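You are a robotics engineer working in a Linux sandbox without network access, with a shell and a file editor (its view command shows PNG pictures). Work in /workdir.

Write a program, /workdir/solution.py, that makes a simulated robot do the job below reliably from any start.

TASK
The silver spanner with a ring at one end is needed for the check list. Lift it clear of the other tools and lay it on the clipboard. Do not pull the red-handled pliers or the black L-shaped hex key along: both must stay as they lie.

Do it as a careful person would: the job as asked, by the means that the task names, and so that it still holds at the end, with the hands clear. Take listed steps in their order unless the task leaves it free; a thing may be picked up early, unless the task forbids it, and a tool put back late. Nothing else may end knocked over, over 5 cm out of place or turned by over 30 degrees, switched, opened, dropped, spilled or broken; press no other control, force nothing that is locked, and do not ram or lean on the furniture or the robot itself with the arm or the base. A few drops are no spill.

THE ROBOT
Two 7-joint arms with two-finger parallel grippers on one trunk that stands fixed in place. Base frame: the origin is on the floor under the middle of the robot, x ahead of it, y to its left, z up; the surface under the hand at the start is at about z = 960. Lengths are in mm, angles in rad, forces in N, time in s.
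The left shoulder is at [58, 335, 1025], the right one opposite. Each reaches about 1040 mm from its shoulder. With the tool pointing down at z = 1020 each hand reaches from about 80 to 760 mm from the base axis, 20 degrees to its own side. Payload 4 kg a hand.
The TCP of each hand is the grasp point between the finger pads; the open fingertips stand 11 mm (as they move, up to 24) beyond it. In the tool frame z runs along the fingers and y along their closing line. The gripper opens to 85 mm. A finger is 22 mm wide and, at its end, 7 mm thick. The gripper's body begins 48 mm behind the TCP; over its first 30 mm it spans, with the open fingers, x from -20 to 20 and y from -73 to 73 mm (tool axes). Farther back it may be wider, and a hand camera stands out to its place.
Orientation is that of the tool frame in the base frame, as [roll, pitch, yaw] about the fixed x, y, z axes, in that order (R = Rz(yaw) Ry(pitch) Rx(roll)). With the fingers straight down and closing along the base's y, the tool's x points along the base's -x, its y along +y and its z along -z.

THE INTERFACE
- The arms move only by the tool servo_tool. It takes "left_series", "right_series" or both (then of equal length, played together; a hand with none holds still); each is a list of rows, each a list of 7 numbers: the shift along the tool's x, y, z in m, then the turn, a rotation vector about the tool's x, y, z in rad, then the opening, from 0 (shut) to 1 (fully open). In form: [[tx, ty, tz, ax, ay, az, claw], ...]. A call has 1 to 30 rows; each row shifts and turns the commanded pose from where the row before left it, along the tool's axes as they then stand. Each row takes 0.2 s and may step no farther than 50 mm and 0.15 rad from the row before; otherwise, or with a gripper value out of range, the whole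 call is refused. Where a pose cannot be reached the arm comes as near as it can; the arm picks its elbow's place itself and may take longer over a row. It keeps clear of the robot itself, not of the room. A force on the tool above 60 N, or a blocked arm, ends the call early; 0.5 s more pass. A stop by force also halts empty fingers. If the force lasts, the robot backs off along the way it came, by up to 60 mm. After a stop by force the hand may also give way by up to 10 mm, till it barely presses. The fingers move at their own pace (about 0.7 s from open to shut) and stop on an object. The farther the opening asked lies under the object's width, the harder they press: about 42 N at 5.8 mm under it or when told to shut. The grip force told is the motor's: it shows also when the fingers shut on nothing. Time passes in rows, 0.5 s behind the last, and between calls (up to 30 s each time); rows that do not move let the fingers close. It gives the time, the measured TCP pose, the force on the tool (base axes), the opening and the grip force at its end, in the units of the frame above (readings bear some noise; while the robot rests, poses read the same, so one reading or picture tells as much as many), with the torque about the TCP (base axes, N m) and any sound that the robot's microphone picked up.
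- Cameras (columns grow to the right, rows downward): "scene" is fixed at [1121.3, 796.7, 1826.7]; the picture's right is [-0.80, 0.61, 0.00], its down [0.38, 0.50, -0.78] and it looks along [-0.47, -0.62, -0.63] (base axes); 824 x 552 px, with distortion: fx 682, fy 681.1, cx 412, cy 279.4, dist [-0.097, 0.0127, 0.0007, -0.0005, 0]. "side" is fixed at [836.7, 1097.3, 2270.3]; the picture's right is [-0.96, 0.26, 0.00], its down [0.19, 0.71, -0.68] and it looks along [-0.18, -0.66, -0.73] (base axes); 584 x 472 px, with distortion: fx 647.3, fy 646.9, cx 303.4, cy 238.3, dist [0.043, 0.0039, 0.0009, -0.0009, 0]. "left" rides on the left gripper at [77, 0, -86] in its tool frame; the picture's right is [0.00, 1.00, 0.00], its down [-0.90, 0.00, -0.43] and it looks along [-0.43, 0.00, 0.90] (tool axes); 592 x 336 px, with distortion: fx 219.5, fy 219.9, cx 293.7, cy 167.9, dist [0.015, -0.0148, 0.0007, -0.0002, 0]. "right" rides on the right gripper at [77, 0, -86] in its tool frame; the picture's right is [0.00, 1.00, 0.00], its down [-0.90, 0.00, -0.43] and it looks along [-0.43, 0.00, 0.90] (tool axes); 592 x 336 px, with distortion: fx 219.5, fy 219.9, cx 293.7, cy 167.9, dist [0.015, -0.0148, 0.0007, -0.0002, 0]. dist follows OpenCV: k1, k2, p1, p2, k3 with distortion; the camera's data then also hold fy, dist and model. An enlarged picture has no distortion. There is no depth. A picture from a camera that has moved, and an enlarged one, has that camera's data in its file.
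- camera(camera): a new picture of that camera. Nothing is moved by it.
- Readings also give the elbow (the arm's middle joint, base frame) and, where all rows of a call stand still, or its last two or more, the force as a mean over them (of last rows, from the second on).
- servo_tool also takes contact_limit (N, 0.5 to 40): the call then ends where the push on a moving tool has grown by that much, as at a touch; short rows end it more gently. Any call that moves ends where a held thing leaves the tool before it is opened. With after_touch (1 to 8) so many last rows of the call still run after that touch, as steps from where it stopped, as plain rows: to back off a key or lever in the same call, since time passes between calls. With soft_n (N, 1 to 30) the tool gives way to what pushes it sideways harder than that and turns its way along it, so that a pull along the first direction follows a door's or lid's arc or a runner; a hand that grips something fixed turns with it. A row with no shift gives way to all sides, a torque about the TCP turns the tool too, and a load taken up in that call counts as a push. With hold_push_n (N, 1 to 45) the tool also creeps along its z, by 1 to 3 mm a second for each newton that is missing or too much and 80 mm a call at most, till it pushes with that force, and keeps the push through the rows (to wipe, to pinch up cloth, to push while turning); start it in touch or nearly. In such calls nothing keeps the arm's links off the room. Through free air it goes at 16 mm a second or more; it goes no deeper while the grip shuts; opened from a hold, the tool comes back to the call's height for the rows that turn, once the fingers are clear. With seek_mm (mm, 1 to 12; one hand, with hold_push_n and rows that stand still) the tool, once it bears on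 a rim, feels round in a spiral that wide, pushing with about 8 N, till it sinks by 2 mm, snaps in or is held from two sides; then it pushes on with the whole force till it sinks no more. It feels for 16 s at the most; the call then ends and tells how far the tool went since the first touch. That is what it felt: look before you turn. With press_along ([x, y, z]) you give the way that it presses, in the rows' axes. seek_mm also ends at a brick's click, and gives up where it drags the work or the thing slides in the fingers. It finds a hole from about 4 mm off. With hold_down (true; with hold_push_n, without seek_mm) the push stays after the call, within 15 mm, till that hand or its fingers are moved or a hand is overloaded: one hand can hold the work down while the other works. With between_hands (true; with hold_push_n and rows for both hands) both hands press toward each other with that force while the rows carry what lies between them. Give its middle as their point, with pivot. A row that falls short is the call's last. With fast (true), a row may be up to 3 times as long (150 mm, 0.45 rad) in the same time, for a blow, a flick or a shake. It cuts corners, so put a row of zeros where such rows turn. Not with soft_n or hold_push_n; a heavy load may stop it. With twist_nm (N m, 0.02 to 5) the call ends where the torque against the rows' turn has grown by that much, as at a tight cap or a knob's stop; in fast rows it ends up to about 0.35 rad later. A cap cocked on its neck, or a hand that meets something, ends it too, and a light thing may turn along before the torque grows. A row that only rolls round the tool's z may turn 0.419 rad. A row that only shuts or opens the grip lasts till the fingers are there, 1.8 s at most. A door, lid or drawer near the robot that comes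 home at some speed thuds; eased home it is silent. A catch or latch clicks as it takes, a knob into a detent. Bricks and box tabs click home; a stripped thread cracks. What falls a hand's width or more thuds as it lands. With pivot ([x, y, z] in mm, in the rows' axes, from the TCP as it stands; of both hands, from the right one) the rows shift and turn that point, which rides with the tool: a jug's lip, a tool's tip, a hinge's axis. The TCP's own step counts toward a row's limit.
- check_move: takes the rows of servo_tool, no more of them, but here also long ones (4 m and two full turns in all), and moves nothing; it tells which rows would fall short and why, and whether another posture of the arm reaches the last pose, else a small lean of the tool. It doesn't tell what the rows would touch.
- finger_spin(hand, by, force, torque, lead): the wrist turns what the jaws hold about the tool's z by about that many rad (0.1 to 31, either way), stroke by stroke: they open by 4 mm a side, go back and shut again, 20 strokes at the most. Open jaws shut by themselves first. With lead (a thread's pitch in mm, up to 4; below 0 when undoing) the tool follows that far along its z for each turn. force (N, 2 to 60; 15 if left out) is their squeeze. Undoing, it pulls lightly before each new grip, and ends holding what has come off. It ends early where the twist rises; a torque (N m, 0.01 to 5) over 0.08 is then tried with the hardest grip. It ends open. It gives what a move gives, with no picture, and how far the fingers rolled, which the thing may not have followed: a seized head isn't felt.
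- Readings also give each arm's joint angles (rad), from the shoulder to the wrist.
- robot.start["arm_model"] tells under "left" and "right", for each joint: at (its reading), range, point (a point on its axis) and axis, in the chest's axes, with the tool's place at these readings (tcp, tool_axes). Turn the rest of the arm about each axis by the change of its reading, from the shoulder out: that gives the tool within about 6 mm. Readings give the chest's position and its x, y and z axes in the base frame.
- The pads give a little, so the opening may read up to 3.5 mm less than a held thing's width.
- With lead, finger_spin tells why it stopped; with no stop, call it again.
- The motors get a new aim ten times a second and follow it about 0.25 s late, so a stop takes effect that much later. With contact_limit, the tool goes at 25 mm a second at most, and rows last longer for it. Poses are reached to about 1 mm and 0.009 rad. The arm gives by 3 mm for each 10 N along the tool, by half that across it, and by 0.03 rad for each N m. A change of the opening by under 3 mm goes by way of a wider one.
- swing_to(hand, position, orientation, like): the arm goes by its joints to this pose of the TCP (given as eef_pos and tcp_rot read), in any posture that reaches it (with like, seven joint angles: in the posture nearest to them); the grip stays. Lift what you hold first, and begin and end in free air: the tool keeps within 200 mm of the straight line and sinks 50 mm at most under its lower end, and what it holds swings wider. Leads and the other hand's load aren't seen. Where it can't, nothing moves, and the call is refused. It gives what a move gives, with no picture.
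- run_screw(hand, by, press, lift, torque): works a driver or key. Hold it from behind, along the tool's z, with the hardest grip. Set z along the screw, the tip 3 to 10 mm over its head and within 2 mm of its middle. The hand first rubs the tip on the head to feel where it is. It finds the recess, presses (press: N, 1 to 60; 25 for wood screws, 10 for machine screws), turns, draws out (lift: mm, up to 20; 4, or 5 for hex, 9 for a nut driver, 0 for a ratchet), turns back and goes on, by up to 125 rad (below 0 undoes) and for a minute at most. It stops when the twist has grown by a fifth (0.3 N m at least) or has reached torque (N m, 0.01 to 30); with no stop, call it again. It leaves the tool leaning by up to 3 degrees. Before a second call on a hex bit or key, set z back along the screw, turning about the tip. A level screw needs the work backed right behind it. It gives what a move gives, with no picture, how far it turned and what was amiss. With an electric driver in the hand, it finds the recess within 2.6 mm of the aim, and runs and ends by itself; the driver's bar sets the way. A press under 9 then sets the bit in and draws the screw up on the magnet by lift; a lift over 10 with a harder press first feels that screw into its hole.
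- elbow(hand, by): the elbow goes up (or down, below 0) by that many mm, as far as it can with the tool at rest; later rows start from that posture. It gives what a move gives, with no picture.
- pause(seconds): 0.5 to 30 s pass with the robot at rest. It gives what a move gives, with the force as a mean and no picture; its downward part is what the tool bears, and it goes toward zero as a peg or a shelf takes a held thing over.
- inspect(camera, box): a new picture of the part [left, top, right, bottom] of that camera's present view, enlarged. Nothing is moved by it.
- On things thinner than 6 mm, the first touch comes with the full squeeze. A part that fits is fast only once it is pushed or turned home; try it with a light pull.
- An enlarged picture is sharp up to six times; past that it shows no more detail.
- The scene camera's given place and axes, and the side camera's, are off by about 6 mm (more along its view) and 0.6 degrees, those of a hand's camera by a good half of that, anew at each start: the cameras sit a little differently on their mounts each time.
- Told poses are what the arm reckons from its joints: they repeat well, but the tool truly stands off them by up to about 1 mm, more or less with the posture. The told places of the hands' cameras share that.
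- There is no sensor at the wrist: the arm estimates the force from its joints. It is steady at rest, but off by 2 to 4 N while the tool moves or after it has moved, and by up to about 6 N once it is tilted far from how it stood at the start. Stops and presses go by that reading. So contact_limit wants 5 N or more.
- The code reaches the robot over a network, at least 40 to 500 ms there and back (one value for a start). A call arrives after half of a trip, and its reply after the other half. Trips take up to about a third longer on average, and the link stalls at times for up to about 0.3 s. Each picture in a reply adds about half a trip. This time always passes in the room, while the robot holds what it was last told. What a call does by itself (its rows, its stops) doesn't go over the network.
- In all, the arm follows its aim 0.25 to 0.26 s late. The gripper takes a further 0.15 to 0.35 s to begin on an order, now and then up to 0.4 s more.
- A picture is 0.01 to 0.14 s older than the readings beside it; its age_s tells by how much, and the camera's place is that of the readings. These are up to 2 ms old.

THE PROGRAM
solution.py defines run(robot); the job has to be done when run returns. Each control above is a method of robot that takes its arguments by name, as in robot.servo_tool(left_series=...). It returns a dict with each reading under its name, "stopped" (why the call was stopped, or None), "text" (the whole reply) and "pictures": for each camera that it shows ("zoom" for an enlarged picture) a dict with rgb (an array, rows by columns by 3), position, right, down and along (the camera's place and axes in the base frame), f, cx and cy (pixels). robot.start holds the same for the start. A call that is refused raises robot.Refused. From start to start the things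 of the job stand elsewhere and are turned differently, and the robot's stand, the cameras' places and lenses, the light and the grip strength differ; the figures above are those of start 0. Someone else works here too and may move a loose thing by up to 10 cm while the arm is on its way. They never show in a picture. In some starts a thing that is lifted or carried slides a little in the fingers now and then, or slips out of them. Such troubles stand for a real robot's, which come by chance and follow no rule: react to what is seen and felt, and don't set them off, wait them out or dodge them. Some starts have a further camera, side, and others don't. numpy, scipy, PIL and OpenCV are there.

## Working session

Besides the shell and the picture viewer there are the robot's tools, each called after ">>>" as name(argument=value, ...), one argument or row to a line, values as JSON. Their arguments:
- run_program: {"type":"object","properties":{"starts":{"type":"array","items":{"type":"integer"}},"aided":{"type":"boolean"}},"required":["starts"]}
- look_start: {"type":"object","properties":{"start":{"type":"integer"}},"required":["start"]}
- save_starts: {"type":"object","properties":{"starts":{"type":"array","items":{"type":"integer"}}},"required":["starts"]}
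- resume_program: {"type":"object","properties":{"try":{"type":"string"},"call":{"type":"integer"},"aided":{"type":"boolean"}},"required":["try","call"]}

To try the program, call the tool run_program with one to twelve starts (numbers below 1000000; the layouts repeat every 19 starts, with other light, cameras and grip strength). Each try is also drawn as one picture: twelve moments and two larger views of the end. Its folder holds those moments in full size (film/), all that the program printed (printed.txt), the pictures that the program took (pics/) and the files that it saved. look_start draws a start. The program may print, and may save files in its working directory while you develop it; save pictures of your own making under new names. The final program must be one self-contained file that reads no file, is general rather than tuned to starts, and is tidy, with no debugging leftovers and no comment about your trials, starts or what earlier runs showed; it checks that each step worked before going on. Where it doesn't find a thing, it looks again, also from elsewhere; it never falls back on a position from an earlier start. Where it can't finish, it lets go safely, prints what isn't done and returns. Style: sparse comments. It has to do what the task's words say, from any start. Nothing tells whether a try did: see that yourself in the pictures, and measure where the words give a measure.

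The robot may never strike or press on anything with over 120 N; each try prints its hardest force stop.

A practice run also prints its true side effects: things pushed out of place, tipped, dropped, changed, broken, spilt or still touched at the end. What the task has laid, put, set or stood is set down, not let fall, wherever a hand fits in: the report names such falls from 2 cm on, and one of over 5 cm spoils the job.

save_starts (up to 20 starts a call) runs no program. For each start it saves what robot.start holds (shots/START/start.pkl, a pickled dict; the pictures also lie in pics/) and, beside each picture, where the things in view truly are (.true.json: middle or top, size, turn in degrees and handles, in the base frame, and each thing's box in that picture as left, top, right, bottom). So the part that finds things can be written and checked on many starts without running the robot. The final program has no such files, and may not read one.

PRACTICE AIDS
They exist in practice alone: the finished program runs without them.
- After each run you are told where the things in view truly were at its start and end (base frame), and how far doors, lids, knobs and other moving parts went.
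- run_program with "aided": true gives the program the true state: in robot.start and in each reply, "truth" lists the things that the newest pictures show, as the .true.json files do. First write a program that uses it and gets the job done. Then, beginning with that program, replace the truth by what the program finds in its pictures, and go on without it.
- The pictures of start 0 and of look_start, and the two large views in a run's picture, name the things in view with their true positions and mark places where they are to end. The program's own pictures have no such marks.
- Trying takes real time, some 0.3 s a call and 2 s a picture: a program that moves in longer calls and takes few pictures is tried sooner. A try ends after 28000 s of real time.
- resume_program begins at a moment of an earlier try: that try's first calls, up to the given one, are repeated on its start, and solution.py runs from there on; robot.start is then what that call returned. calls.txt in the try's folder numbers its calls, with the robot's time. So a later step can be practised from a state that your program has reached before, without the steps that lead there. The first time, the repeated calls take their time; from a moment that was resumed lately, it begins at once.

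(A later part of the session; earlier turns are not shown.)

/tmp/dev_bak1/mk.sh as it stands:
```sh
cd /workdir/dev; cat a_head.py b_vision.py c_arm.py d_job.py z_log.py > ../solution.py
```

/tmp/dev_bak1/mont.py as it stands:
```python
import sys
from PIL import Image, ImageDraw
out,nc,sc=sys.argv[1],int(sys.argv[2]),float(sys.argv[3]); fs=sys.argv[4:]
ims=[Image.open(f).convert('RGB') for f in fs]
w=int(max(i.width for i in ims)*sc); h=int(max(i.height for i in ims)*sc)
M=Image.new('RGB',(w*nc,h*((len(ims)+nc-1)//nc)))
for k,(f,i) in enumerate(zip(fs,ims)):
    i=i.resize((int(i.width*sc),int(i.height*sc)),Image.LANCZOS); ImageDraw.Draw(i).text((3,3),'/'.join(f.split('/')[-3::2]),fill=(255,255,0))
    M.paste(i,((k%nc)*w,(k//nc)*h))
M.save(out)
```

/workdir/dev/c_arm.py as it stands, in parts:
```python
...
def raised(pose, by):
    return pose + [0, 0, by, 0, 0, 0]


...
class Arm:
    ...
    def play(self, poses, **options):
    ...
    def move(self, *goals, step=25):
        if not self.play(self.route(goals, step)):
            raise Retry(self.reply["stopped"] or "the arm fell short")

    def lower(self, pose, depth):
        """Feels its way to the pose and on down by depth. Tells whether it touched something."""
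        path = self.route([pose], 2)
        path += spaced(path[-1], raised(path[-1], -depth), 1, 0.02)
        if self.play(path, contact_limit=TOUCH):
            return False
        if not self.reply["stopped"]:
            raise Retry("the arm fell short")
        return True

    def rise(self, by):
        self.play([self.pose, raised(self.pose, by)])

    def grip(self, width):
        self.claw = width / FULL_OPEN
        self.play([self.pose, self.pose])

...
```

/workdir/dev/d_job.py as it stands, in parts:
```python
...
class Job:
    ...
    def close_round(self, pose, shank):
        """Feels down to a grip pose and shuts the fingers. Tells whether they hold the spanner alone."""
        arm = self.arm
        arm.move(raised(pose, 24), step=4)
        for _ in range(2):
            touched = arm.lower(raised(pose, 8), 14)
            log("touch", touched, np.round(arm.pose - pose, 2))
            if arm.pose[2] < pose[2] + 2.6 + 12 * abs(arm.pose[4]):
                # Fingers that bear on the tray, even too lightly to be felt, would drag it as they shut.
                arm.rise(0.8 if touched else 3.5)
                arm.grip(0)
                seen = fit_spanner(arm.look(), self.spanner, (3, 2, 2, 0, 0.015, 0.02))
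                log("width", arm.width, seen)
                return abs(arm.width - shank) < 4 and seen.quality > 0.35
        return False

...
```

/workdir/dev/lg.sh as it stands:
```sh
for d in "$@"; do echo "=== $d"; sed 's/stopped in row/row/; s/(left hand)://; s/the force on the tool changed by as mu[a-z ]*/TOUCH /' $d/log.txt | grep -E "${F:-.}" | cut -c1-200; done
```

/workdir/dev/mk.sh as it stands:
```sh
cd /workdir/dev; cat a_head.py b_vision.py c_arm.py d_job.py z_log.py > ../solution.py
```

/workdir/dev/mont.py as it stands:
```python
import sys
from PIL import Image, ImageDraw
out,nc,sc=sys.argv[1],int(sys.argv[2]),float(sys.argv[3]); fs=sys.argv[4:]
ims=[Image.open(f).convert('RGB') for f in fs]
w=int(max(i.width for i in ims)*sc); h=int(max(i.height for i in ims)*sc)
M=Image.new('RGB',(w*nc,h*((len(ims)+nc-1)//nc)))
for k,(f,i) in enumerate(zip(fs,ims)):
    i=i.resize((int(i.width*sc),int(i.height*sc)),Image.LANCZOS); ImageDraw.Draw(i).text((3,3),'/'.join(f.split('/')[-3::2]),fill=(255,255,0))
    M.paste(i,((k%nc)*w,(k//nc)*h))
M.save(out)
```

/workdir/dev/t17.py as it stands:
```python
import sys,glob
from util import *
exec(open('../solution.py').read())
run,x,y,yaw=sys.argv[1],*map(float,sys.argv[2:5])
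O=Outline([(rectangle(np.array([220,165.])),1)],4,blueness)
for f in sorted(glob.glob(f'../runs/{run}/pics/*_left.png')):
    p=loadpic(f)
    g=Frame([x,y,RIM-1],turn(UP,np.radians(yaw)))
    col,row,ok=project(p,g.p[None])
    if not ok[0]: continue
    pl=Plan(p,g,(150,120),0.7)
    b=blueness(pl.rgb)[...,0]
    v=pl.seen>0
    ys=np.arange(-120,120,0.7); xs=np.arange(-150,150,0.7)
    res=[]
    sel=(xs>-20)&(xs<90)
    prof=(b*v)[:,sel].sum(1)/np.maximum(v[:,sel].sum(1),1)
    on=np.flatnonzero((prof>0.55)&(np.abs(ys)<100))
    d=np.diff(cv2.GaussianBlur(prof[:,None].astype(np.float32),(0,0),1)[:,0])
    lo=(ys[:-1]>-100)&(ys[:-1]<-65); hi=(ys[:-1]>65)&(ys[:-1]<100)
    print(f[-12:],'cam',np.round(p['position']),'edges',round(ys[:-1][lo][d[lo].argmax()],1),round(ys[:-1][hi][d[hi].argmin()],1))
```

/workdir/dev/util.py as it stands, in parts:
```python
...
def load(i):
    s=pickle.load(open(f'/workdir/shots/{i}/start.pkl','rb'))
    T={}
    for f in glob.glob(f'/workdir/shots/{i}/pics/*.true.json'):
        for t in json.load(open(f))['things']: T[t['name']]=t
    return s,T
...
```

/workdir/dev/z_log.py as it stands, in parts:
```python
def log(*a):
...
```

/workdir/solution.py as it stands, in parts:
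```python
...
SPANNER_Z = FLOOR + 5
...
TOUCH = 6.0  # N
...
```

>>> run_program(
  starts=[110,111,112,113,114,115,116,117,118,119],
)

```text
start 110: the program ran to its end; ended at 96 s after 54 calls; force stops 0; side effects: none; picture: runs/020_start110/film.png
truly, at the start (base frame, mm): spanner middle [389.0, 21.0, 968.0], turned -135.0 degrees; clipboard middle [673.0, 211.0, 969.0], turned 169.0 degrees; pliers middle [414.0, -6.0, 972.0], turned -135.0 degrees; hex key middle [357.0, 53.0, 966.0], turned -135.0 degrees; blue carry tray middle [389.0, 21.0, 972.0], turned -135.0 degrees; green parts bin middle [575.0, -94.0, 1413.0], turned -135.0 degrees; top tool cabinet drawer middle [531.0, 176.0, 872.0], slid to 0.0 (shut 0.0, open 375.0)
truly, at the end (base frame, mm): spanner middle [664.0, 215.0, 968.0], turned -150.0 degrees; clipboard middle [673.0, 211.0, 969.0], turned 169.0 degrees; pliers middle [414.0, -6.0, 972.0], turned -135.0 degrees; hex key middle [357.0, 53.0, 966.0], turned -135.0 degrees; blue carry tray middle [389.0, 21.0, 972.0], turned -135.0 degrees; top tool cabinet drawer middle [531.0, 176.0, 872.0], slid to 0.0 (shut 0.0, open 375.0); second tool cabinet drawer middle [531.0, 176.0, 779.0], slid to 0.0 (shut 0.0, open 375.0)
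truly, parts that move: top tool cabinet drawer slides from 0 (shut) to 375 (open) mm: 0 at the start, 0 to 0 on the way, 0 at the end; second tool cabinet drawer slides from 0 (shut) to 375 (open) mm: 0 at the start, 0 to 0 on the way, 0 at the end; third tool cabinet drawer slides from 0 (shut) to 375 (open) mm: 0 at the start, 0 to 0 on the way, 0 at the end; fourth tool cabinet drawer slides from 0 (shut) to 375 (open) mm: 0 at the start, 0 to 0 on the way, 0 at the end
The spanner lies on the clipboard.

start 111: the program ran to its end; ended at 124 s after 77 calls; force stops 0; side effects: none; picture: runs/020_start111/film.png
truly, at the start (base frame, mm): spanner middle [485.0, 10.0, 968.0], turned -135.0 degrees; clipboard middle [670.0, 249.0, 969.0], turned -140.0 degrees; pliers middle [511.0, -17.0, 972.0], turned -135.0 degrees; hex key middle [453.0, 42.0, 966.0], turned -135.0 degrees; blue carry tray middle [485.0, 10.0, 972.0], turned -135.0 degrees; green parts bin middle [575.0, -94.0, 1413.0], turned -135.0 degrees; top tool cabinet drawer middle [531.0, 176.0, 872.0], slid to 0.0 (shut 0.0, open 375.0); second tool cabinet drawer middle [531.0, 176.0, 779.0], slid to 0.0 (shut 0.0, open 375.0); black parts bin middle [730.0, 62.0, 1413.0], turned -135.0 degrees
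truly, at the end (base frame, mm): spanner middle [669.0, 249.0, 968.0], turned -119.0 degrees; clipboard middle [670.0, 249.0, 969.0], turned -140.0 degrees; pliers middle [511.0, -17.0, 972.0], turned -135.0 degrees; hex key middle [453.0, 42.0, 966.0], turned -135.0 degrees; blue carry tray middle [485.0, 10.0, 972.0], turned -135.0 degrees; top tool cabinet drawer middle [531.0, 176.0, 872.0], slid to 0.0 (shut 0.0, open 375.0); second tool cabinet drawer middle [531.0, 176.0, 779.0], slid to 0.0 (shut 0.0, open 375.0); green parts bin middle [575.0, -94.0, 1413.0], turned -135.0 degrees
truly, parts that move: top tool cabinet drawer slides from 0 (shut) to 375 (open) mm: 0 at the start, 0 to 0 on the way, 0 at the end; second tool cabinet drawer slides from 0 (shut) to 375 (open) mm: 0 at the start, 0 to 0 on the way, 0 at the end; third tool cabinet drawer slides from 0 (shut) to 375 (open) mm: 0 at the start, 0 to 0 on the way, 0 at the end; fourth tool cabinet drawer slides from 0 (shut) to 375 (open) mm: 0 at the start, 0 to 0 on the way, 0 at the end
Trying again: stopped in row 6 (left hand): the held thing left the tool; the commanded pose is now the measured one.
The spanner lies on the clipboard.

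start 112: the program ran to its end; ended at 101 s after 54 calls; force stops 0; side effects: none; picture: runs/020_start112/film.png
truly, at the start (base frame, mm): spanner middle [401.0, 165.0, 968.0], turned -135.0 degrees; clipboard middle [734.0, 263.0, 969.0], turned -141.0 degrees; pliers middle [426.0, 138.0, 972.0], turned -135.0 degrees; hex key middle [369.0, 197.0, 966.0], turned -135.0 degrees; blue carry tray middle [401.0, 165.0, 972.0], turned -135.0 degrees; top tool cabinet drawer middle [531.0, 247.0, 872.0], slid to 0.0 (shut 0.0, open 375.0)
truly, at the end (base frame, mm): spanner middle [723.0, 284.0, 968.0], turned -90.0 degrees; clipboard middle [734.0, 263.0, 969.0], turned -141.0 degrees; pliers middle [426.0, 138.0, 972.0], turned -135.0 degrees; hex key middle [369.0, 197.0, 966.0], turned -135.0 degrees; blue carry tray middle [401.0, 165.0, 972.0], turned -135.0 degrees; top tool cabinet drawer middle [531.0, 247.0, 872.0], slid to 0.0 (shut 0.0, open 375.0)
truly, parts that move: top tool cabinet drawer slides from 0 (shut) to 375 (open) mm: 0 at the start, 0 to 0 on the way, 0 at the end; second tool cabinet drawer slides from 0 (shut) to 375 (open) mm: 0 at the start, 0 to 0 on the way, 0 at the end; third tool cabinet drawer slides from 0 (shut) to 375 (open) mm: 0 at the start, 0 to 0 on the way, 0 at the end
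The spanner lies on the clipboard.

start 113: the program ran to its end; ended at 92 s after 55 calls; force stops 0; side effects: none; picture: runs/020_start113/film.png
truly, at the start (base frame, mm): spanner middle [376.0, 8.0, 968.0], turned -135.0 degrees; clipboard middle [689.0, 232.0, 969.0], turned 135.0 degrees; pliers middle [402.0, -18.0, 972.0], turned -135.0 degrees; hex key middle [344.0, 40.0, 966.0], turned -135.0 degrees; blue carry tray middle [376.0, 8.0, 972.0], turned -135.0 degrees; green parts bin middle [575.0, -94.0, 1413.0], turned -135.0 degrees; top tool cabinet drawer middle [531.0, 176.0, 872.0], slid to 0.0 (shut 0.0, open 375.0); second tool cabinet drawer middle [531.0, 176.0, 779.0], slid to 0.0 (shut 0.0, open 375.0); blue barrel cap middle [734.0, 25.0, 1369.0], turned 135.0 degrees
truly, at the end (base frame, mm): spanner middle [681.0, 243.0, 968.0], turned -151.0 degrees; clipboard middle [689.0, 232.0, 969.0], turned 135.0 degrees; pliers middle [402.0, -18.0, 972.0], turned -135.0 degrees; hex key middle [344.0, 40.0, 966.0], turned -135.0 degrees; blue carry tray middle [377.0, 8.0, 972.0], turned -135.0 degrees; top tool cabinet drawer middle [531.0, 176.0, 872.0], slid to 0.0 (shut 0.0, open 375.0); second tool cabinet drawer middle [531.0, 176.0, 779.0], slid to 0.0 (shut 0.0, open 375.0); green parts bin middle [575.0, -94.0, 1413.0], turned -135.0 degrees
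truly, parts that move: top tool cabinet drawer slides from 0 (shut) to 375 (open) mm: 0 at the start, 0 to 0 on the way, 0 at the end; second tool cabinet drawer slides from 0 (shut) to 375 (open) mm: 0 at the start, 0 to 0 on the way, 0 at the end; third tool cabinet drawer slides from 0 (shut) to 375 (open) mm: 0 at the start, 0 to 0 on the way, 0 at the end; fourth tool cabinet drawer slides from 0 (shut) to 375 (open) mm: 0 at the start, 0 to 0 on the way, 0 at the end
The spanner lies on the clipboard.

start 114: the program ran to its end; ended at 91 s after 54 calls; force stops 0; side effects: none; picture: runs/020_start114/film.png
truly, at the start (base frame, mm): spanner middle [473.0, 22.0, 968.0], turned -135.0 degrees; clipboard middle [675.0, 154.0, 969.0], turned -133.0 degrees; pliers middle [499.0, -5.0, 972.0], turned -135.0 degrees; hex key middle [441.0, 54.0, 966.0], turned -135.0 degrees; blue carry tray middle [473.0, 22.0, 972.0], turned -135.0 degrees; green parts bin middle [575.0, -94.0, 1413.0], turned -135.0 degrees; top tool cabinet drawer middle [531.0, 176.0, 872.0], slid to 0.0 (shut 0.0, open 375.0); blue barrel cap middle [696.0, 63.0, 1369.0], turned 135.0 degrees; blue barrel cap middle [734.0, 25.0, 1369.0], turned 135.0 degrees; black parts bin middle [730.0, 62.0, 1413.0], turned -135.0 degrees
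truly, at the end (base frame, mm): spanner middle [673.0, 157.0, 968.0], turned -104.0 degrees; clipboard middle [675.0, 154.0, 969.0], turned -133.0 degrees; pliers middle [499.0, -5.0, 972.0], turned -135.0 degrees; hex key middle [441.0, 54.0, 966.0], turned -135.0 degrees; blue carry tray middle [473.0, 22.0, 972.0], turned -135.0 degrees; top tool cabinet drawer middle [531.0, 176.0, 872.0], slid to 0.0 (shut 0.0, open 375.0); green parts bin middle [575.0, -94.0, 1413.0], turned -135.0 degrees
truly, parts that move: top tool cabinet drawer slides from 0 (shut) to 375 (open) mm: 0 at the start, 0 to 0 on the way, 0 at the end; second tool cabinet drawer slides from 0 (shut) to 375 (open) mm: 0 at the start, 0 to 0 on the way, 0 at the end; third tool cabinet drawer slides from 0 (shut) to 375 (open) mm: 0 at the start, 0 to 0 on the way, 0 at the end; fourth tool cabinet drawer slides from 0 (shut) to 375 (open) mm: 0 at the start, 0 to 0 on the way, 0 at the end
The spanner lies on the clipboard.

start 115: the program ran to its end; ended at 93 s after 55 calls; force stops 0; side effects: none; picture: runs/020_start115/film.png
truly, at the start (base frame, mm): spanner middle [465.0, 30.0, 968.0], turned -135.0 degrees; clipboard middle [668.0, 240.0, 969.0], turned -139.0 degrees; pliers middle [491.0, 3.0, 972.0], turned -135.0 degrees; hex key middle [433.0, 62.0, 966.0], turned -135.0 degrees; blue carry tray middle [466.0, 30.0, 972.0], turned -135.0 degrees; green parts bin middle [575.0, -94.0, 1413.0], turned -135.0 degrees; top tool cabinet drawer middle [531.0, 176.0, 872.0], slid to 0.0 (shut 0.0, open 375.0)
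truly, at the end (base frame, mm): spanner middle [668.0, 239.0, 968.0], turned -120.0 degrees; clipboard middle [668.0, 240.0, 969.0], turned -139.0 degrees; pliers middle [491.0, 3.0, 972.0], turned -135.0 degrees; hex key middle [433.0, 62.0, 966.0], turned -135.0 degrees; blue carry tray middle [466.0, 30.0, 972.0], turned -135.0 degrees; top tool cabinet drawer middle [531.0, 176.0, 872.0], slid to 0.0 (shut 0.0, open 375.0); green parts bin middle [575.0, -94.0, 1413.0], turned -135.0 degrees
truly, parts that move: top tool cabinet drawer slides from 0 (shut) to 375 (open) mm: 0 at the start, 0 to 0 on the way, 0 at the end; second tool cabinet drawer slides from 0 (shut) to 375 (open) mm: 0 at the start, 0 to 0 on the way, 0 at the end; third tool cabinet drawer slides from 0 (shut) to 375 (open) mm: 0 at the start, 0 to 0 on the way, 0 at the end; fourth tool cabinet drawer slides from 0 (shut) to 375 (open) mm: 0 at the start, 0 to 0 on the way, 0 at the end
The spanner lies on the clipboard.

start 116: the program ran to its end; ended at 100 s after 53 calls; force stops 0; side effects: none; picture: runs/020_start116/film.png
truly, at the start (base frame, mm): spanner middle [487.0, 8.0, 968.0], turned -135.0 degrees; clipboard middle [734.0, 235.0, 969.0], turned 34.0 degrees; pliers middle [513.0, -19.0, 972.0], turned -135.0 degrees; hex key middle [455.0, 40.0, 966.0], turned -135.0 degrees; blue carry tray middle [488.0, 8.0, 972.0], turned -135.0 degrees; push-in hose coupling middle [558.0, -77.0, 1368.0], turned 137.0 degrees; push-in hose coupling middle [538.0, -97.0, 1368.0], turned 130.0 degrees; top tool cabinet drawer middle [531.0, 176.0, 872.0], slid to 0.0 (shut 0.0, open 375.0); blue barrel cap middle [696.0, 63.0, 1369.0], turned 135.0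 degrees; green parts bin middle [575.0, -94.0, 1413.0], turned -135.0 degrees; push-in hose coupling middle [575.0, -134.0, 1368.0], turned 130.0 degrees; blue barrel cap middle [727.0, 98.0, 1369.0], turned 135.0 degrees
truly, at the end (base frame, mm): spanner middle [734.0, 242.0, 968.0], turned -90.0 degrees; clipboard middle [734.0, 235.0, 969.0], turned 34.0 degrees; pliers middle [513.0, -19.0, 972.0], turned -135.0 degrees; hex key middle [455.0, 40.0, 966.0], turned -135.0 degrees; blue carry tray middle [488.0, 8.0, 972.0], turned -135.0 degrees; top tool cabinet drawer middle [531.0, 176.0, 872.0], slid to 0.0 (shut 0.0, open 375.0); push-in hose coupling middle [558.0, -77.0, 1368.0], turned 137.0 degrees; push-in hose coupling middle [538.0, -97.0, 1368.0], turned 130.0 degrees; second tool cabinet drawer middle [531.0, 176.0, 779.0], slid to 0.0 (shut 0.0, open 375.0); blue barrel cap middle [696.0, 63.0, 1369.0], turned 135.0 degrees; green parts bin middle [575.0, -94.0, 1413.0], turned -135.0 degrees
truly, parts that move: top tool cabinet drawer slides from 0 (shut) to 375 (open) mm: 0 at the start, 0 to 0 on the way, 0 at the end; second tool cabinet drawer slides from 0 (shut) to 375 (open) mm: 0 at the start, 0 to 0 on the way, 0 at the end; third tool cabinet drawer slides from 0 (shut) to 375 (open) mm: 0 at the start, 0 to 0 on the way, 0 at the end; fourth tool cabinet drawer slides from 0 (shut) to 375 (open) mm: 0 at the start, 0 to 0 on the way, 0 at the end
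The spanner lies on the clipboard.

start 117: the program ran to its end; ended at 119 s after 55 calls; force stops 0; side effects: none; picture: runs/020_start117/film.png
truly, at the start (base frame, mm): spanner middle [411.0, 84.0, 968.0], turned -135.0 degrees; clipboard middle [665.0, 254.0, 969.0], turned 135.0 degrees; pliers middle [436.0, 57.0, 972.0], turned -135.0 degrees; hex key middle [379.0, 116.0, 966.0], turned -135.0 degrees; blue carry tray middle [411.0, 84.0, 972.0], turned -135.0 degrees; green parts bin middle [575.0, -94.0, 1413.0], turned -135.0 degrees; top tool cabinet drawer middle [531.0, 176.0, 872.0], slid to 0.0 (shut 0.0, open 375.0); second tool cabinet drawer middle [531.0, 176.0, 779.0], slid to 0.0 (shut 0.0, open 375.0); black parts bin middle [730.0, 62.0, 1413.0], turned -135.0 degrees
truly, at the end (base frame, mm): spanner middle [667.0, 252.0, 968.0], turned -135.0 degrees; clipboard middle [665.0, 254.0, 969.0], turned 135.0 degrees; pliers middle [436.0, 57.0, 972.0], turned -135.0 degrees; hex key middle [379.0, 116.0, 966.0], turned -135.0 degrees; blue carry tray middle [411.0, 84.0, 972.0], turned -135.0 degrees; top tool cabinet drawer middle [531.0, 176.0, 872.0], slid to 0.0 (shut 0.0, open 375.0)
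truly, parts that move: top tool cabinet drawer slides from 0 (shut) to 375 (open) mm: 0 at the start, 0 to 0 on the way, 0 at the end; second tool cabinet drawer slides from 0 (shut) to 375 (open) mm: 0 at the start, 0 to 0 on the way, 0 at the end; third tool cabinet drawer slides from 0 (shut) to 375 (open) mm: 0 at the start, 0 to 0 on the way, 0 at the end; fourth tool cabinet drawer slides from 0 (shut) to 375 (open) mm: 0 at the start, 0 to 0 on the way, 0 at the end
The spanner lies on the clipboard.

start 118: the program ran to its end; ended at 95 s after 55 calls; force stops 0; side effects: none; picture: runs/020_start118/film.png
truly, at the start (base frame, mm): spanner middle [768.0, -293.0, 968.0], turned -45.0 degrees; clipboard middle [642.0, 37.0, 969.0], turned -40.0 degrees; pliers middle [795.0, -267.0, 972.0], turned -45.0 degrees; hex key middle [736.0, -324.0, 966.0], turned -45.0 degrees; blue parts bin middle [631.0, 179.0, 1413.0], turned -45.0 degrees; top tool cabinet drawer middle [673.0, -176.0, 872.0], slid to 0.0 (shut 0.0, open 375.0); blue carry tray middle [768.0, -292.0, 972.0], turned -45.0 degrees
truly, at the end (base frame, mm): spanner middle [640.0, 34.0, 968.0], turned 0.0 degrees; clipboard middle [642.0, 37.0, 969.0], turned -40.0 degrees; pliers middle [797.0, -265.0, 972.0], turned -44.0 degrees; hex key middle [740.0, -323.0, 966.0], turned -44.0 degrees; top tool cabinet drawer middle [673.0, -176.0, 872.0], slid to 0.0 (shut 0.0, open 375.0); blue carry tray middle [770.0, -291.0, 972.0], turned -44.0 degrees
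truly, parts that move: top tool cabinet drawer slides from 0 (shut) to 375 (open) mm: 0 at the start, 0 to 0 on the way, 0 at the end; second tool cabinet drawer slides from 0 (shut) to 375 (open) mm: 0 at the start, 0 to 0 on the way, 0 at the end; third tool cabinet drawer slides from 0 (shut) to 375 (open) mm: 0 at the start, 0 to 0 on the way, 0 at the end; fourth tool cabinet drawer slides from 0 (shut) to 375 (open) mm: 0 at the start, 0 to 0 on the way, 0 at the end
The spanner lies on the clipboard.

start 119: the program ran to its end; ended at 109 s after 54 calls; force stops 0; side effects: none; picture: runs/020_start119/film.png
truly, at the start (base frame, mm): spanner middle [457.0, 160.0, 968.0], turned -135.0 degrees; clipboard middle [733.0, 316.0, 969.0], turned 6.0 degrees; pliers middle [482.0, 133.0, 972.0], turned -135.0 degrees; hex key middle [425.0, 192.0, 966.0], turned -135.0 degrees; blue carry tray middle [457.0, 160.0, 972.0], turned -135.0 degrees; green parts bin middle [646.0, 47.0, 1413.0], turned -135.0 degrees; top tool cabinet drawer middle [602.0, 317.0, 872.0], slid to 0.0 (shut 0.0, open 375.0)
truly, at the end (base frame, mm): spanner middle [742.0, 301.0, 968.0], turned -90.0 degrees; clipboard middle [733.0, 316.0, 969.0], turned 6.0 degrees; pliers middle [482.0, 133.0, 972.0], turned -135.0 degrees; hex key middle [425.0, 192.0, 966.0], turned -135.0 degrees; blue carry tray middle [457.0, 160.0, 972.0], turned -135.0 degrees; top tool cabinet drawer middle [602.0, 317.0, 872.0], slid to 0.0 (shut 0.0, open 375.0)
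truly, parts that move: top tool cabinet drawer slides from 0 (shut) to 375 (open) mm: 0 at the start, 0 to 0 on the way, 0 at the end; second tool cabinet drawer slides from 0 (shut) to 375 (open) mm: 0 at the start, 0 to 0 on the way, 0 at the end; third tool cabinet drawer slides from 0 (shut) to 375 (open) mm: 0 at the start, 0 to 0 on the way, 0 at the end; fourth tool cabinet drawer slides from 0 (shut) to 375 (open) mm: 0 at the start, 0 to 0 on the way, 0 at the end
The spanner lies on the clipboard.
```

```bash
cd /workdir/dev && python3 t17.py 020_start118 768 -292.5 -45; awk '{printf "%s:%s:%s ",$1,$2,substr($4,1,3)}' ../runs/020_start118/calls.txt; cd ..; python3 dev/mont.py /tmp/m.png 3 0.8 $(ls runs/020_start118/pics/*_left.png | sed -n 6,11p) $(ls runs/020_start118/film/* | sed -n 5,7p); for r in runs/0*_start4 runs/0*_start23; do echo $r; grep -E 'touch|plan|width' $r/log.txt | cut -c1-120; done
```

```text
000_left.png cam [ 293.   69. 1270.] edges -92.7 68.3
1:8.8:swi 2:9.9:pau 3:10.0:cam 4:14.9:ser 5:17.8:ser 6:18.9:pau 7:18.9:cam 8:20.9:ser 9:23.4:ser 10:24.4:pau 11:24.7:cam 12:26.6:ser 13:26.7:cam 14:26.9:cam 15:29.4:ser 16:30.5:pau 17:30.8:cam 18:36.4:ser 19:37.5:pau 20:37.7:cam 21:40.4:ser 22:41.5:pau 23:41.6:cam 24:44.5:ser 25:45.9:ser 26:47.1:pau 27:47.2:cam 28:49.1:ser 29:50.2:pau 30:50.3:cam 31:51.6:ser 32:56.6:ser 33:57.4:ser 34:58.6:ser 35:59.8:pau 36:59.9:cam 37:61.8:ser 38:62.9:pau 39:63.0:cam 40:64.7:ser 41:71.4:ser 42:72.5:pau 43:72.6:cam 44:72.9:cam 45:73.0:cam 46:76.0:ser 47:81.0:ser 48:81.8:ser 49:83.3:ser 50:85.1:ser 51:86.9:ser 52:88.3:ser 53:89.4:pau 54:89.5:cam 55:94.7:ser runs/010_start4
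runs/015_start4
plan 1 0 0.35 place 29.0
touch True 0.1 -0.23 0.17 0 0 -0
width 14.4 (769.1 -292.0 968.0 y-47.5 p0.00 e0.22 q0.72 s0.42)
plan 1 0 0.17 place -22.0
touch False 0.44 0.24 -6.66 -0.01 -0 0
width 13.2 (749.1 -273.6 980.0 y-45.2 p-0.14 e0.28 q0.70 s0.56)
plan -1 0 0 place -56.0
touch False 0.81 0.72 -6.26 0 -0 -0
width 14.8 (723.1 -249.0 981.3 y-45.8 p-0.18 e0.21 q0.81 s0.34)
plan -1 0 0.17 place 0.0
touch False 0.65 -0.09 -6.62 0 -0 0.01
width 13.2 (678.3 -201.4 982.0 y-45.5 p0.18 e0.28 q0.80 s0.46)
runs/013_start23
plan 1 0 0.35 place 30.0
touch True 0.58 0.49 2.03 -0 0 0
width 14.4 (770.3 -293.5 969.8 y-47.0 p0.01 e0.21 q0.71 s0.41)grep: runs/010_start4/log.txt: No such file or directory
```

View /tmp/m.png

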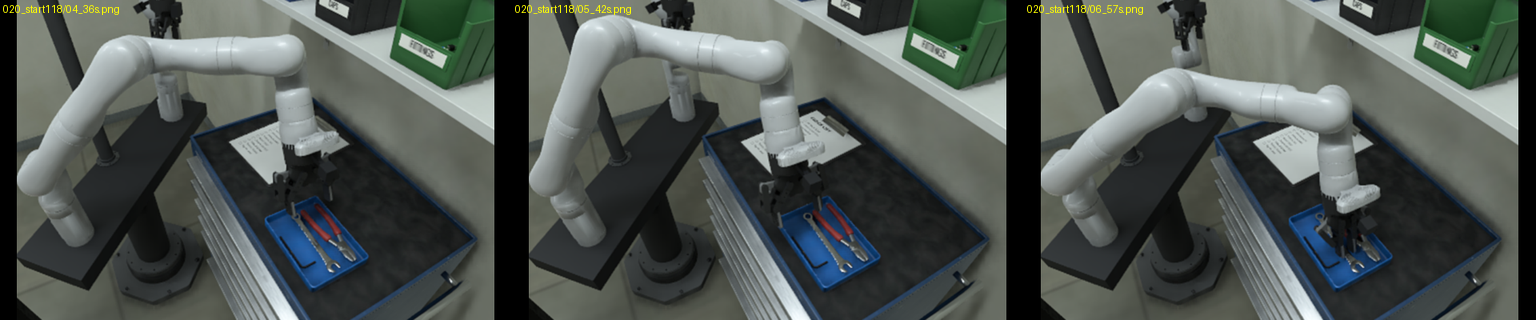

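```bash
cd /workdir/dev && sed -i "s/\*_left.png'/*_{sys.argv[5] if len(sys.argv)>5 else \"left\"}.png'/" t17.py && python3 t17.py 020_start118 768 -292.5 -45 right; cd ..; python3 dev/mont.py /tmp/m.png 2 1.15 $(ls runs/020_start118/pics/*_right.png | sed -n 8,11p)
```

```text
00_right.png cam [ 322. -230. 1253.] edges -92.0 80.2
09_right.png cam [ 682. -166. 1260.] edges -76.6 80.2
21_right.png cam [ 682. -167. 1260.] edges -76.6 80.2
25_right.png cam [ 767. -291. 1175.] edges -79.4 75.3
29_right.png cam [ 725. -333. 1176.] edges -78.0 76.0
34_right.png cam [ 805. -353. 1168.] edges -78.7 76.0
37_right.png cam [ 815. -343. 1128.] edges -78.7 75.3
44_right.png cam [ 815. -344. 1098.] edges -75.2 78.8
48_right.png cam [ 815. -344. 1137.] edges -75.9 78.8
```

View /tmp/m.png

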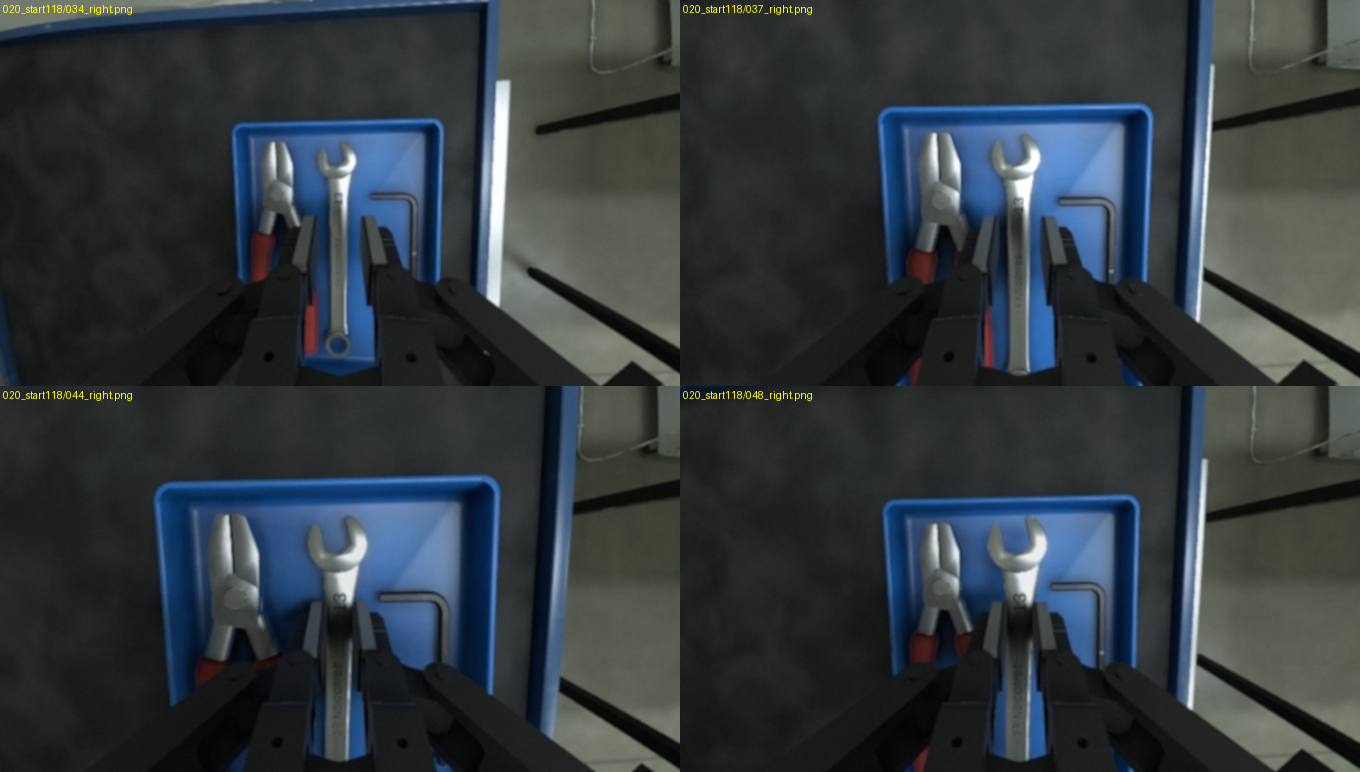

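```bash
cd /workdir && python3 - <<'E'
p='dev/d_job.py'
s=open(p).read()
s=s.replace('''            log("touch", touched, np.round(arm.pose - pose, 2))
''','''            log("touch", touched, np.round(arm.pose - pose, 3), np.round(arm.reply[arm.side + "_force"], 1))
''')
s=s.replace('''                arm.grip(0)
''','''                log("risen", np.round(arm.pose - pose, 3), np.round(arm.reply[arm.side + "_force"], 1))
                arm.grip(0)
                log("shut", np.round(arm.pose - pose, 3), np.round(arm.reply[arm.side + "_force"], 1))
''')
s=s.replace('''        arm.move(raised(pose, 24), step=4)
''','''        arm.move(raised(pose, 24), step=4)
        log("above", np.round(arm.pose - pose, 3), np.round(arm.reply[arm.side + "_force"], 1))
''')
open(p,'w').write(s)
E
sh dev/mk.sh
```

```text
(no output)
```

>>> run_program(
  starts=[118,113],
)

```text
start 118: the program ran to its end; ended at 95 s after 55 calls; force stops 0; side effects: none; picture: runs/021_start118/film.png
truly, at the start (base frame, mm): spanner middle [768.0, -293.0, 968.0], turned -45.0 degrees; clipboard middle [642.0, 37.0, 969.0], turned -40.0 degrees; pliers middle [795.0, -267.0, 972.0], turned -45.0 degrees; hex key middle [736.0, -324.0, 966.0], turned -45.0 degrees; blue parts bin middle [631.0, 179.0, 1413.0], turned -45.0 degrees; top tool cabinet drawer middle [673.0, -176.0, 872.0], slid to 0.0 (shut 0.0, open 375.0); blue carry tray middle [768.0, -292.0, 972.0], turned -45.0 degrees
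truly, at the end (base frame, mm): spanner middle [641.0, 33.0, 968.0], turned 0.0 degrees; clipboard middle [642.0, 37.0, 969.0], turned -40.0 degrees; pliers middle [795.0, -267.0, 972.0], turned -45.0 degrees; hex key middle [736.0, -324.0, 966.0], turned -45.0 degrees; top tool cabinet drawer middle [673.0, -176.0, 872.0], slid to 0.0 (shut 0.0, open 375.0); blue carry tray middle [768.0, -292.0, 972.0], turned -45.0 degrees
truly, parts that move: top tool cabinet drawer slides from 0 (shut) to 375 (open) mm: 0 at the start, 0 to 0 on the way, 0 at the end; second tool cabinet drawer slides from 0 (shut) to 375 (open) mm: 0 at the start, 0 to 0 on the way, 0 at the end; third tool cabinet drawer slides from 0 (shut) to 375 (open) mm: 0 at the start, 0 to 0 on the way, 0 at the end; fourth tool cabinet drawer slides from 0 (shut) to 375 (open) mm: 0 at the start, 0 to 0 on the way, 0 at the end
The spanner lies on the clipboard.

start 113: the program ran to its end; ended at 92 s after 55 calls; force stops 0; side effects: none; picture: runs/021_start113/film.png
truly, at the start (base frame, mm): spanner middle [376.0, 8.0, 968.0], turned -135.0 degrees; clipboard middle [689.0, 232.0, 969.0], turned 135.0 degrees; pliers middle [402.0, -18.0, 972.0], turned -135.0 degrees; hex key middle [344.0, 40.0, 966.0], turned -135.0 degrees; blue carry tray middle [376.0, 8.0, 972.0], turned -135.0 degrees; green parts bin middle [575.0, -94.0, 1413.0], turned -135.0 degrees; top tool cabinet drawer middle [531.0, 176.0, 872.0], slid to 0.0 (shut 0.0, open 375.0); second tool cabinet drawer middle [531.0, 176.0, 779.0], slid to 0.0 (shut 0.0, open 375.0); blue barrel cap middle [734.0, 25.0, 1369.0], turned 135.0 degrees
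truly, at the end (base frame, mm): spanner middle [680.0, 241.0, 968.0], turned -150.0 degrees; clipboard middle [689.0, 232.0, 969.0], turned 135.0 degrees; pliers middle [402.0, -18.0, 972.0], turned -135.0 degrees; hex key middle [344.0, 40.0, 966.0], turned -135.0 degrees; blue carry tray middle [377.0, 8.0, 972.0], turned -135.0 degrees; top tool cabinet drawer middle [531.0, 176.0, 872.0], slid to 0.0 (shut 0.0, open 375.0); second tool cabinet drawer middle [531.0, 176.0, 779.0], slid to 0.0 (shut 0.0, open 375.0); green parts bin middle [575.0, -94.0, 1413.0], turned -135.0 degrees
truly, parts that move: top tool cabinet drawer slides from 0 (shut) to 375 (open) mm: 0 at the start, 0 to 0 on the way, 0 at the end; second tool cabinet drawer slides from 0 (shut) to 375 (open) mm: 0 at the start, 0 to 0 on the way, 0 at the end; third tool cabinet drawer slides from 0 (shut) to 375 (open) mm: 0 at the start, 0 to 0 on the way, 0 at the end; fourth tool cabinet drawer slides from 0 (shut) to 375 (open) mm: 0 at the start, 0 to 0 on the way, 0 at the end
The spanner lies on the clipboard.
```

```bash
cd /workdir && F='above|touch|risen|shut|stop|plan|down' sh dev/lg.sh runs/021_*; grep -h -B1 '^touch' runs/01[2-9]*/log.txt | grep -oE 'stopped in row [0-9]+|touch False.*' | sort | uniq -c
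```

```text
=== runs/021_start113
plan 1 0 0 place 28.0
above 0.249 0.177 24.5 0 -0.004 -0.003 -0.6 3.3 -0.2
stop row 22  TOUCH 23 True -0.6 0.4 1
touch True 0.495 0.091 -0.2 0 0 0.004 -0.6 0.4 1
risen 0.415 0.07 1 0 0.002 0.004 0.3 -0.6 -0.4
shut 0.415 0.17 1.1 0 0.002 0.004 -0.5 0 -0.6
stop row 22  TOUCH 40 False -1.7 2.4 0.8
down 0.08 -1.21 -0.08 -0 0 0 14.8
=== runs/021_start118
plan 1 0 0.35 place 30.0
above 0.078 -0.051 23.852 0.007 0.001 -0.004 0.3 -0.1 2
stop row 22 (right hand): TOUCH 22 True -0.4 -0.3 1.7
touch True -0.003 -0.185 0.218 -0.003 -0.001 0.004 -0.4 -0.3 1.7
risen 0.397 -0.185 1.218 -0.003 -0.001 0.004 -0.6 -0.5 0.6
shut 0.397 -0.185 1.418 -0.003 -0.001 0.004 -0.4 -0.4 0.7
stop row 21 (right hand): TOUCH 40 False -0.4 -0.4 1.2
down 1.64 -0.16 0.57 -0 -0 0 14.4
      4 stopped in row 10
      1 stopped in row 11
      2 stopped in row 12
      3 stopped in row 13
      2 stopped in row 15
      3 stopped in row 16
      4 stopped in row 17
      4 stopped in row 18
      8 stopped in row 19
     23 stopped in row 20
     16 stopped in row 21
      8 stopped in row 22
      1 stopped in row 23
      1 stopped in row 24
      2 stopped in row 7
      1 stopped in row 9
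      1 touch False -0.02 -0.1 -6.04 -0.01 0 -0
      1 touch False -0.04 -0.06 -4.89 0 0 0.01
      1 touch False -0.05 0.98 -6.2 -0 -0 -0.01
      1 touch False -0.11 -0.59 -5.76 0 -0 -0.01
      1 touch False -0.13 0.05 -6.4 -0 -0.01 -0
      1 touch False -0.23 -0.08 -6.28 0 -0 -0
      1 touch False -0.44 -0.1 -5.2 -0 0 -0.01
      1 touch False -0.63 -0.71 -5.28 0 0.01 0
      1 touch False -0.76 1.04 -5.8 -0.01 0.01 0.01
      1 touch False 0.13 0.63 -5.89 0.01 -0 0.01
      1 touch False 0.29 1.26 -6.27 0 0 0
      1 touch False 0.44 0.24 -6.66 -0.01 -0 0
      1 touch False 0.65 -0.09 -6.62 0 -0 0.01
      1 touch False 0.67 -0.08 -8.76 0 -0.02 0
      1 touch False 0.71 -0.7 -6.1 -0 -0.01 0.01
      1 touch False 0.71 0.04 -5.96 0 -0 -0
      1 touch False 0.81 0.72 -6.26 0 -0 -0
```

```bash
cd /workdir && python3 - <<'E'
def edit(p,pairs):
    s=open(p).read()
    for old,new in pairs:
        assert s.count(old)==1,old
        s=s.replace(old,new)
    open(p,'w').write(s)
edit('dev/c_arm.py',[('''        if self.play(path, contact_limit=TOUCH):
            return False
''','''        if self.play(path, contact_limit=TOUCH):
            log("unfelt", np.round(self.pose - path[-1], 2), np.round(self.reply[f"{self.side}_force"], 1))
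            self.play([path[-1], self.pose])  # takes back a push too light or late to have been felt
            return False
''')])
edit('dev/d_job.py',[('''            touched = arm.lower(raised(pose, 8), 14)
            log("touch", touched, np''','''            arm.lower(raised(pose, 8), 22 if self.spanner.p[2] < SPANNER_Z + 3 else 14)
            log("touch", np'''),
('''                # Fingers that bear on the tray, even too lightly to be felt, would drag it as they shut.
                arm.rise(0.8 if touched else 3.5)
''','''                arm.rise(0.8)  # fingers that bear on the tray would drag it as they shut
''')])
E
sh dev/mk.sh; sed -i 's/22 if self.spanner.p\[2\] < SPANNER_Z + 3 else 14/12/' solution.py; grep -n "raised(pose, 8), " solution.py
```

```text
785:            arm.lower(raised(pose, 8), 12)
856:            arm.lower(raised(pose, 8), 22)
```

>>> run_program(
  starts=[118,113],
)

```text
start 118: the program ran to its end; ended at 95 s after 55 calls; force stops 0; side effects: none; picture: runs/022_start118/film.png
truly, at the start (base frame, mm): spanner middle [768.0, -293.0, 968.0], turned -45.0 degrees; clipboard middle [642.0, 37.0, 969.0], turned -40.0 degrees; pliers middle [795.0, -267.0, 972.0], turned -45.0 degrees; hex key middle [736.0, -324.0, 966.0], turned -45.0 degrees; blue parts bin middle [631.0, 179.0, 1413.0], turned -45.0 degrees; top tool cabinet drawer middle [673.0, -176.0, 872.0], slid to 0.0 (shut 0.0, open 375.0); blue carry tray middle [768.0, -292.0, 972.0], turned -45.0 degrees
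truly, at the end (base frame, mm): spanner middle [631.0, 23.0, 968.0], turned 0.0 degrees; clipboard middle [642.0, 37.0, 969.0], turned -40.0 degrees; pliers middle [795.0, -267.0, 972.0], turned -45.0 degrees; hex key middle [736.0, -324.0, 966.0], turned -45.0 degrees; top tool cabinet drawer middle [673.0, -176.0, 872.0], slid to 0.0 (shut 0.0, open 375.0); blue carry tray middle [768.0, -292.0, 972.0], turned -45.0 degrees
truly, parts that move: top tool cabinet drawer slides from 0 (shut) to 375 (open) mm: 0 at the start, 0 to 0 on the way, 0 at the end; second tool cabinet drawer slides from 0 (shut) to 375 (open) mm: 0 at the start, 0 to 0 on the way, 0 at the end; third tool cabinet drawer slides from 0 (shut) to 375 (open) mm: 0 at the start, 0 to 0 on the way, 0 at the end; fourth tool cabinet drawer slides from 0 (shut) to 375 (open) mm: 0 at the start, 0 to 0 on the way, 0 at the end
The spanner lies on the clipboard.

start 113: the program ran to its end; ended at 91 s after 55 calls; force stops 0; side effects: none; picture: runs/022_start113/film.png
truly, at the start (base frame, mm): spanner middle [376.0, 8.0, 968.0], turned -135.0 degrees; clipboard middle [689.0, 232.0, 969.0], turned 135.0 degrees; pliers middle [402.0, -18.0, 972.0], turned -135.0 degrees; hex key middle [344.0, 40.0, 966.0], turned -135.0 degrees; blue carry tray middle [376.0, 8.0, 972.0], turned -135.0 degrees; green parts bin middle [575.0, -94.0, 1413.0], turned -135.0 degrees; top tool cabinet drawer middle [531.0, 176.0, 872.0], slid to 0.0 (shut 0.0, open 375.0); second tool cabinet drawer middle [531.0, 176.0, 779.0], slid to 0.0 (shut 0.0, open 375.0); blue barrel cap middle [734.0, 25.0, 1369.0], turned 135.0 degrees
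truly, at the end (base frame, mm): spanner middle [680.0, 242.0, 968.0], turned -151.0 degrees; clipboard middle [689.0, 232.0, 969.0], turned 135.0 degrees; pliers middle [402.0, -18.0, 972.0], turned -135.0 degrees; hex key middle [344.0, 40.0, 966.0], turned -135.0 degrees; blue carry tray middle [376.0, 8.0, 972.0], turned -135.0 degrees; top tool cabinet drawer middle [531.0, 176.0, 872.0], slid to 0.0 (shut 0.0, open 375.0); second tool cabinet drawer middle [531.0, 176.0, 779.0], slid to 0.0 (shut 0.0, open 375.0); green parts bin middle [575.0, -94.0, 1413.0], turned -135.0 degrees
truly, parts that move: top tool cabinet drawer slides from 0 (shut) to 375 (open) mm: 0 at the start, 0 to 0 on the way, 0 at the end; second tool cabinet drawer slides from 0 (shut) to 375 (open) mm: 0 at the start, 0 to 0 on the way, 0 at the end; third tool cabinet drawer slides from 0 (shut) to 375 (open) mm: 0 at the start, 0 to 0 on the way, 0 at the end; fourth tool cabinet drawer slides from 0 (shut) to 375 (open) mm: 0 at the start, 0 to 0 on the way, 0 at the end
The spanner lies on the clipboard.
```

```bash
cd /workdir && F='above|unfelt|touch|risen|shut|stop|plan|down' sh dev/lg.sh runs/022_*; sh dev/mk.sh
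```

```text
=== runs/022_start113
plan 1 0 0 place 29.0
above 0.036 0.407 23.9 0 -0.002 -0.004 0.4 2.1 2
stop row 20  TOUCH 20 True -0.4 1.3 -0.2
touch 0.602 0.201 0 0 0.004 0.003 -0.4 1.3 -0.2
risen 0.636 0.167 0.9 0 0.006 0.003 -0.2 0.5 -0.3
shut 0.636 0.167 1 0 0.006 0.003 -0.2 0.7 -0.4
stop row 21  TOUCH 38 False -1.1 2.1 -0.5
down 0.84 -0.57 0.12 -0.01 0 -0 14.8
=== runs/022_start118
plan 1 0 0.35 place 30.0
above -0.046 0.297 24.685 -0.001 0.005 -0 0.1 0 1.2
stop row 21 (right hand): TOUCH 21 True -0.2 -0.4 2.4
touch -0.572 -0.664 0.144 -0.002 -0.003 -0.005 -0.2 -0.4 2.4
risen -0.406 -0.697 0.944 -0.003 -0.005 -0.005 -0.1 -0.6 1.6
shut -0.265 -0.258 0.944 0.004 -0.005 -0.005 0.1 0.4 1.5
stop row 21 (right hand): TOUCH 40 False -0.8 -0.2 2.1
down 1.03 0.53 -0.11 -0 0 -0 14.4
```

```bash
cd /workdir && sh dev/mk.sh && cat dev/mkdrop.sh dev/y_drop.py && sed -n '/def close_round/,/def pick_up/p' dev/d_job.py && python3 -c "
import json,glob
f=glob.glob('shots/4/pics/*scene.true.json')[0]
for t in json.load(open(f))['things']:
    if t['name'] in ('pliers','blue carry tray','spanner'): print(t)
"
```

```text
cd /workdir/dev; cat a_head.py b_vision.py c_arm.py d_job.py y_drop.py z_log.py > ../solution.py


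_take = Job.take_to_sheet
def _dropping(self, away):
    """Practice only: lets the spanner fall part of the way along."""
    if not hasattr(self, "drops"):
        seed = int(abs(self.robot.start["left_eef_pos"][0] * 10 + self.robot.start["right_eef_pos"][1] * 70 + self.sheet.p[0] * 100))
        rng = np.random.default_rng(seed)
        self.drops = list(rng.uniform(10, 75, 3))
    if not self.drops:
        return _take(self, away)
    d, arm = self.drops.pop(), self.arm
    along = self.spanner.levelled().R[:, 0]
    along = along * np.sign(along @ (self.sheet.p - arm.pose[:3]))
    arm.move(arm.pose + np.r_[along * d + 0.1 * d * away, 0, 0, 0], step=15)
    arm.grip(arm.width + 8)
    c = self.robot.camera(camera=arm.side)
    log("DROP", d, [(x["centre"], x.get("tilt"), x.get("foot_top_z")) for x in c.get("truth", []) if x["name"] == "spanner"])
    raise Retry("test drop")
Job.take_to_sheet = _dropping
    def close_round(self, pose, shank):
        """Feels down to a grip pose and shuts the fingers. Tells whether they hold the spanner alone."""
        arm = self.arm
        arm.move(raised(pose, 24), step=4)
        log("above", np.round(arm.pose - pose, 3), np.round(arm.reply[arm.side + "_force"], 1))
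        for _ in range(2):
            arm.lower(raised(pose, 8), 22 if self.spanner.p[2] < SPANNER_Z + 3 else 14)
            log("touch", np.round(arm.pose - pose, 3), np.round(arm.reply[arm.side + "_force"], 1))
            if arm.pose[2] < pose[2] + 2.6 + 12 * abs(arm.pose[4]):
                arm.rise(0.8)  # fingers that bear on the tray would drag it as they shut
                log("risen", np.round(arm.pose - pose, 3), np.round(arm.reply[arm.side + "_force"], 1))
                arm.grip(0)
                log("shut", np.round(arm.pose - pose, 3), np.round(arm.reply[arm.side + "_force"], 1))
                seen = fit_spanner(arm.look(), self.spanner, (3, 2, 2, 0, 0.015, 0.02))
                log("width", arm.width, seen)
                return abs(arm.width - shank) < 4 and seen.quality > 0.35
        return False

    def pick_up(self, picture):
{'name': 'spanner', 'centre': [768.0, -293.0, 968.0], 'size': [174.0, 30.0, 9.0], 'yaw': -45.0, 'tilt': 1, 'foot_top_z': [962.0, 973.0], 'handles': [[768.0, -294.0, 968.0]], 'box': [491, 375, 568, 484]}
{'name': 'pliers', 'centre': [795.0, -267.0, 972.0], 'size': [173.0, 40.0, 16.0], 'yaw': -45.0, 'tilt': 1, 'foot_top_z': [962.0, 981.0], 'handles': [[772.0, -233.0, 971.0]], 'box': [510, 371, 602, 472]}
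```

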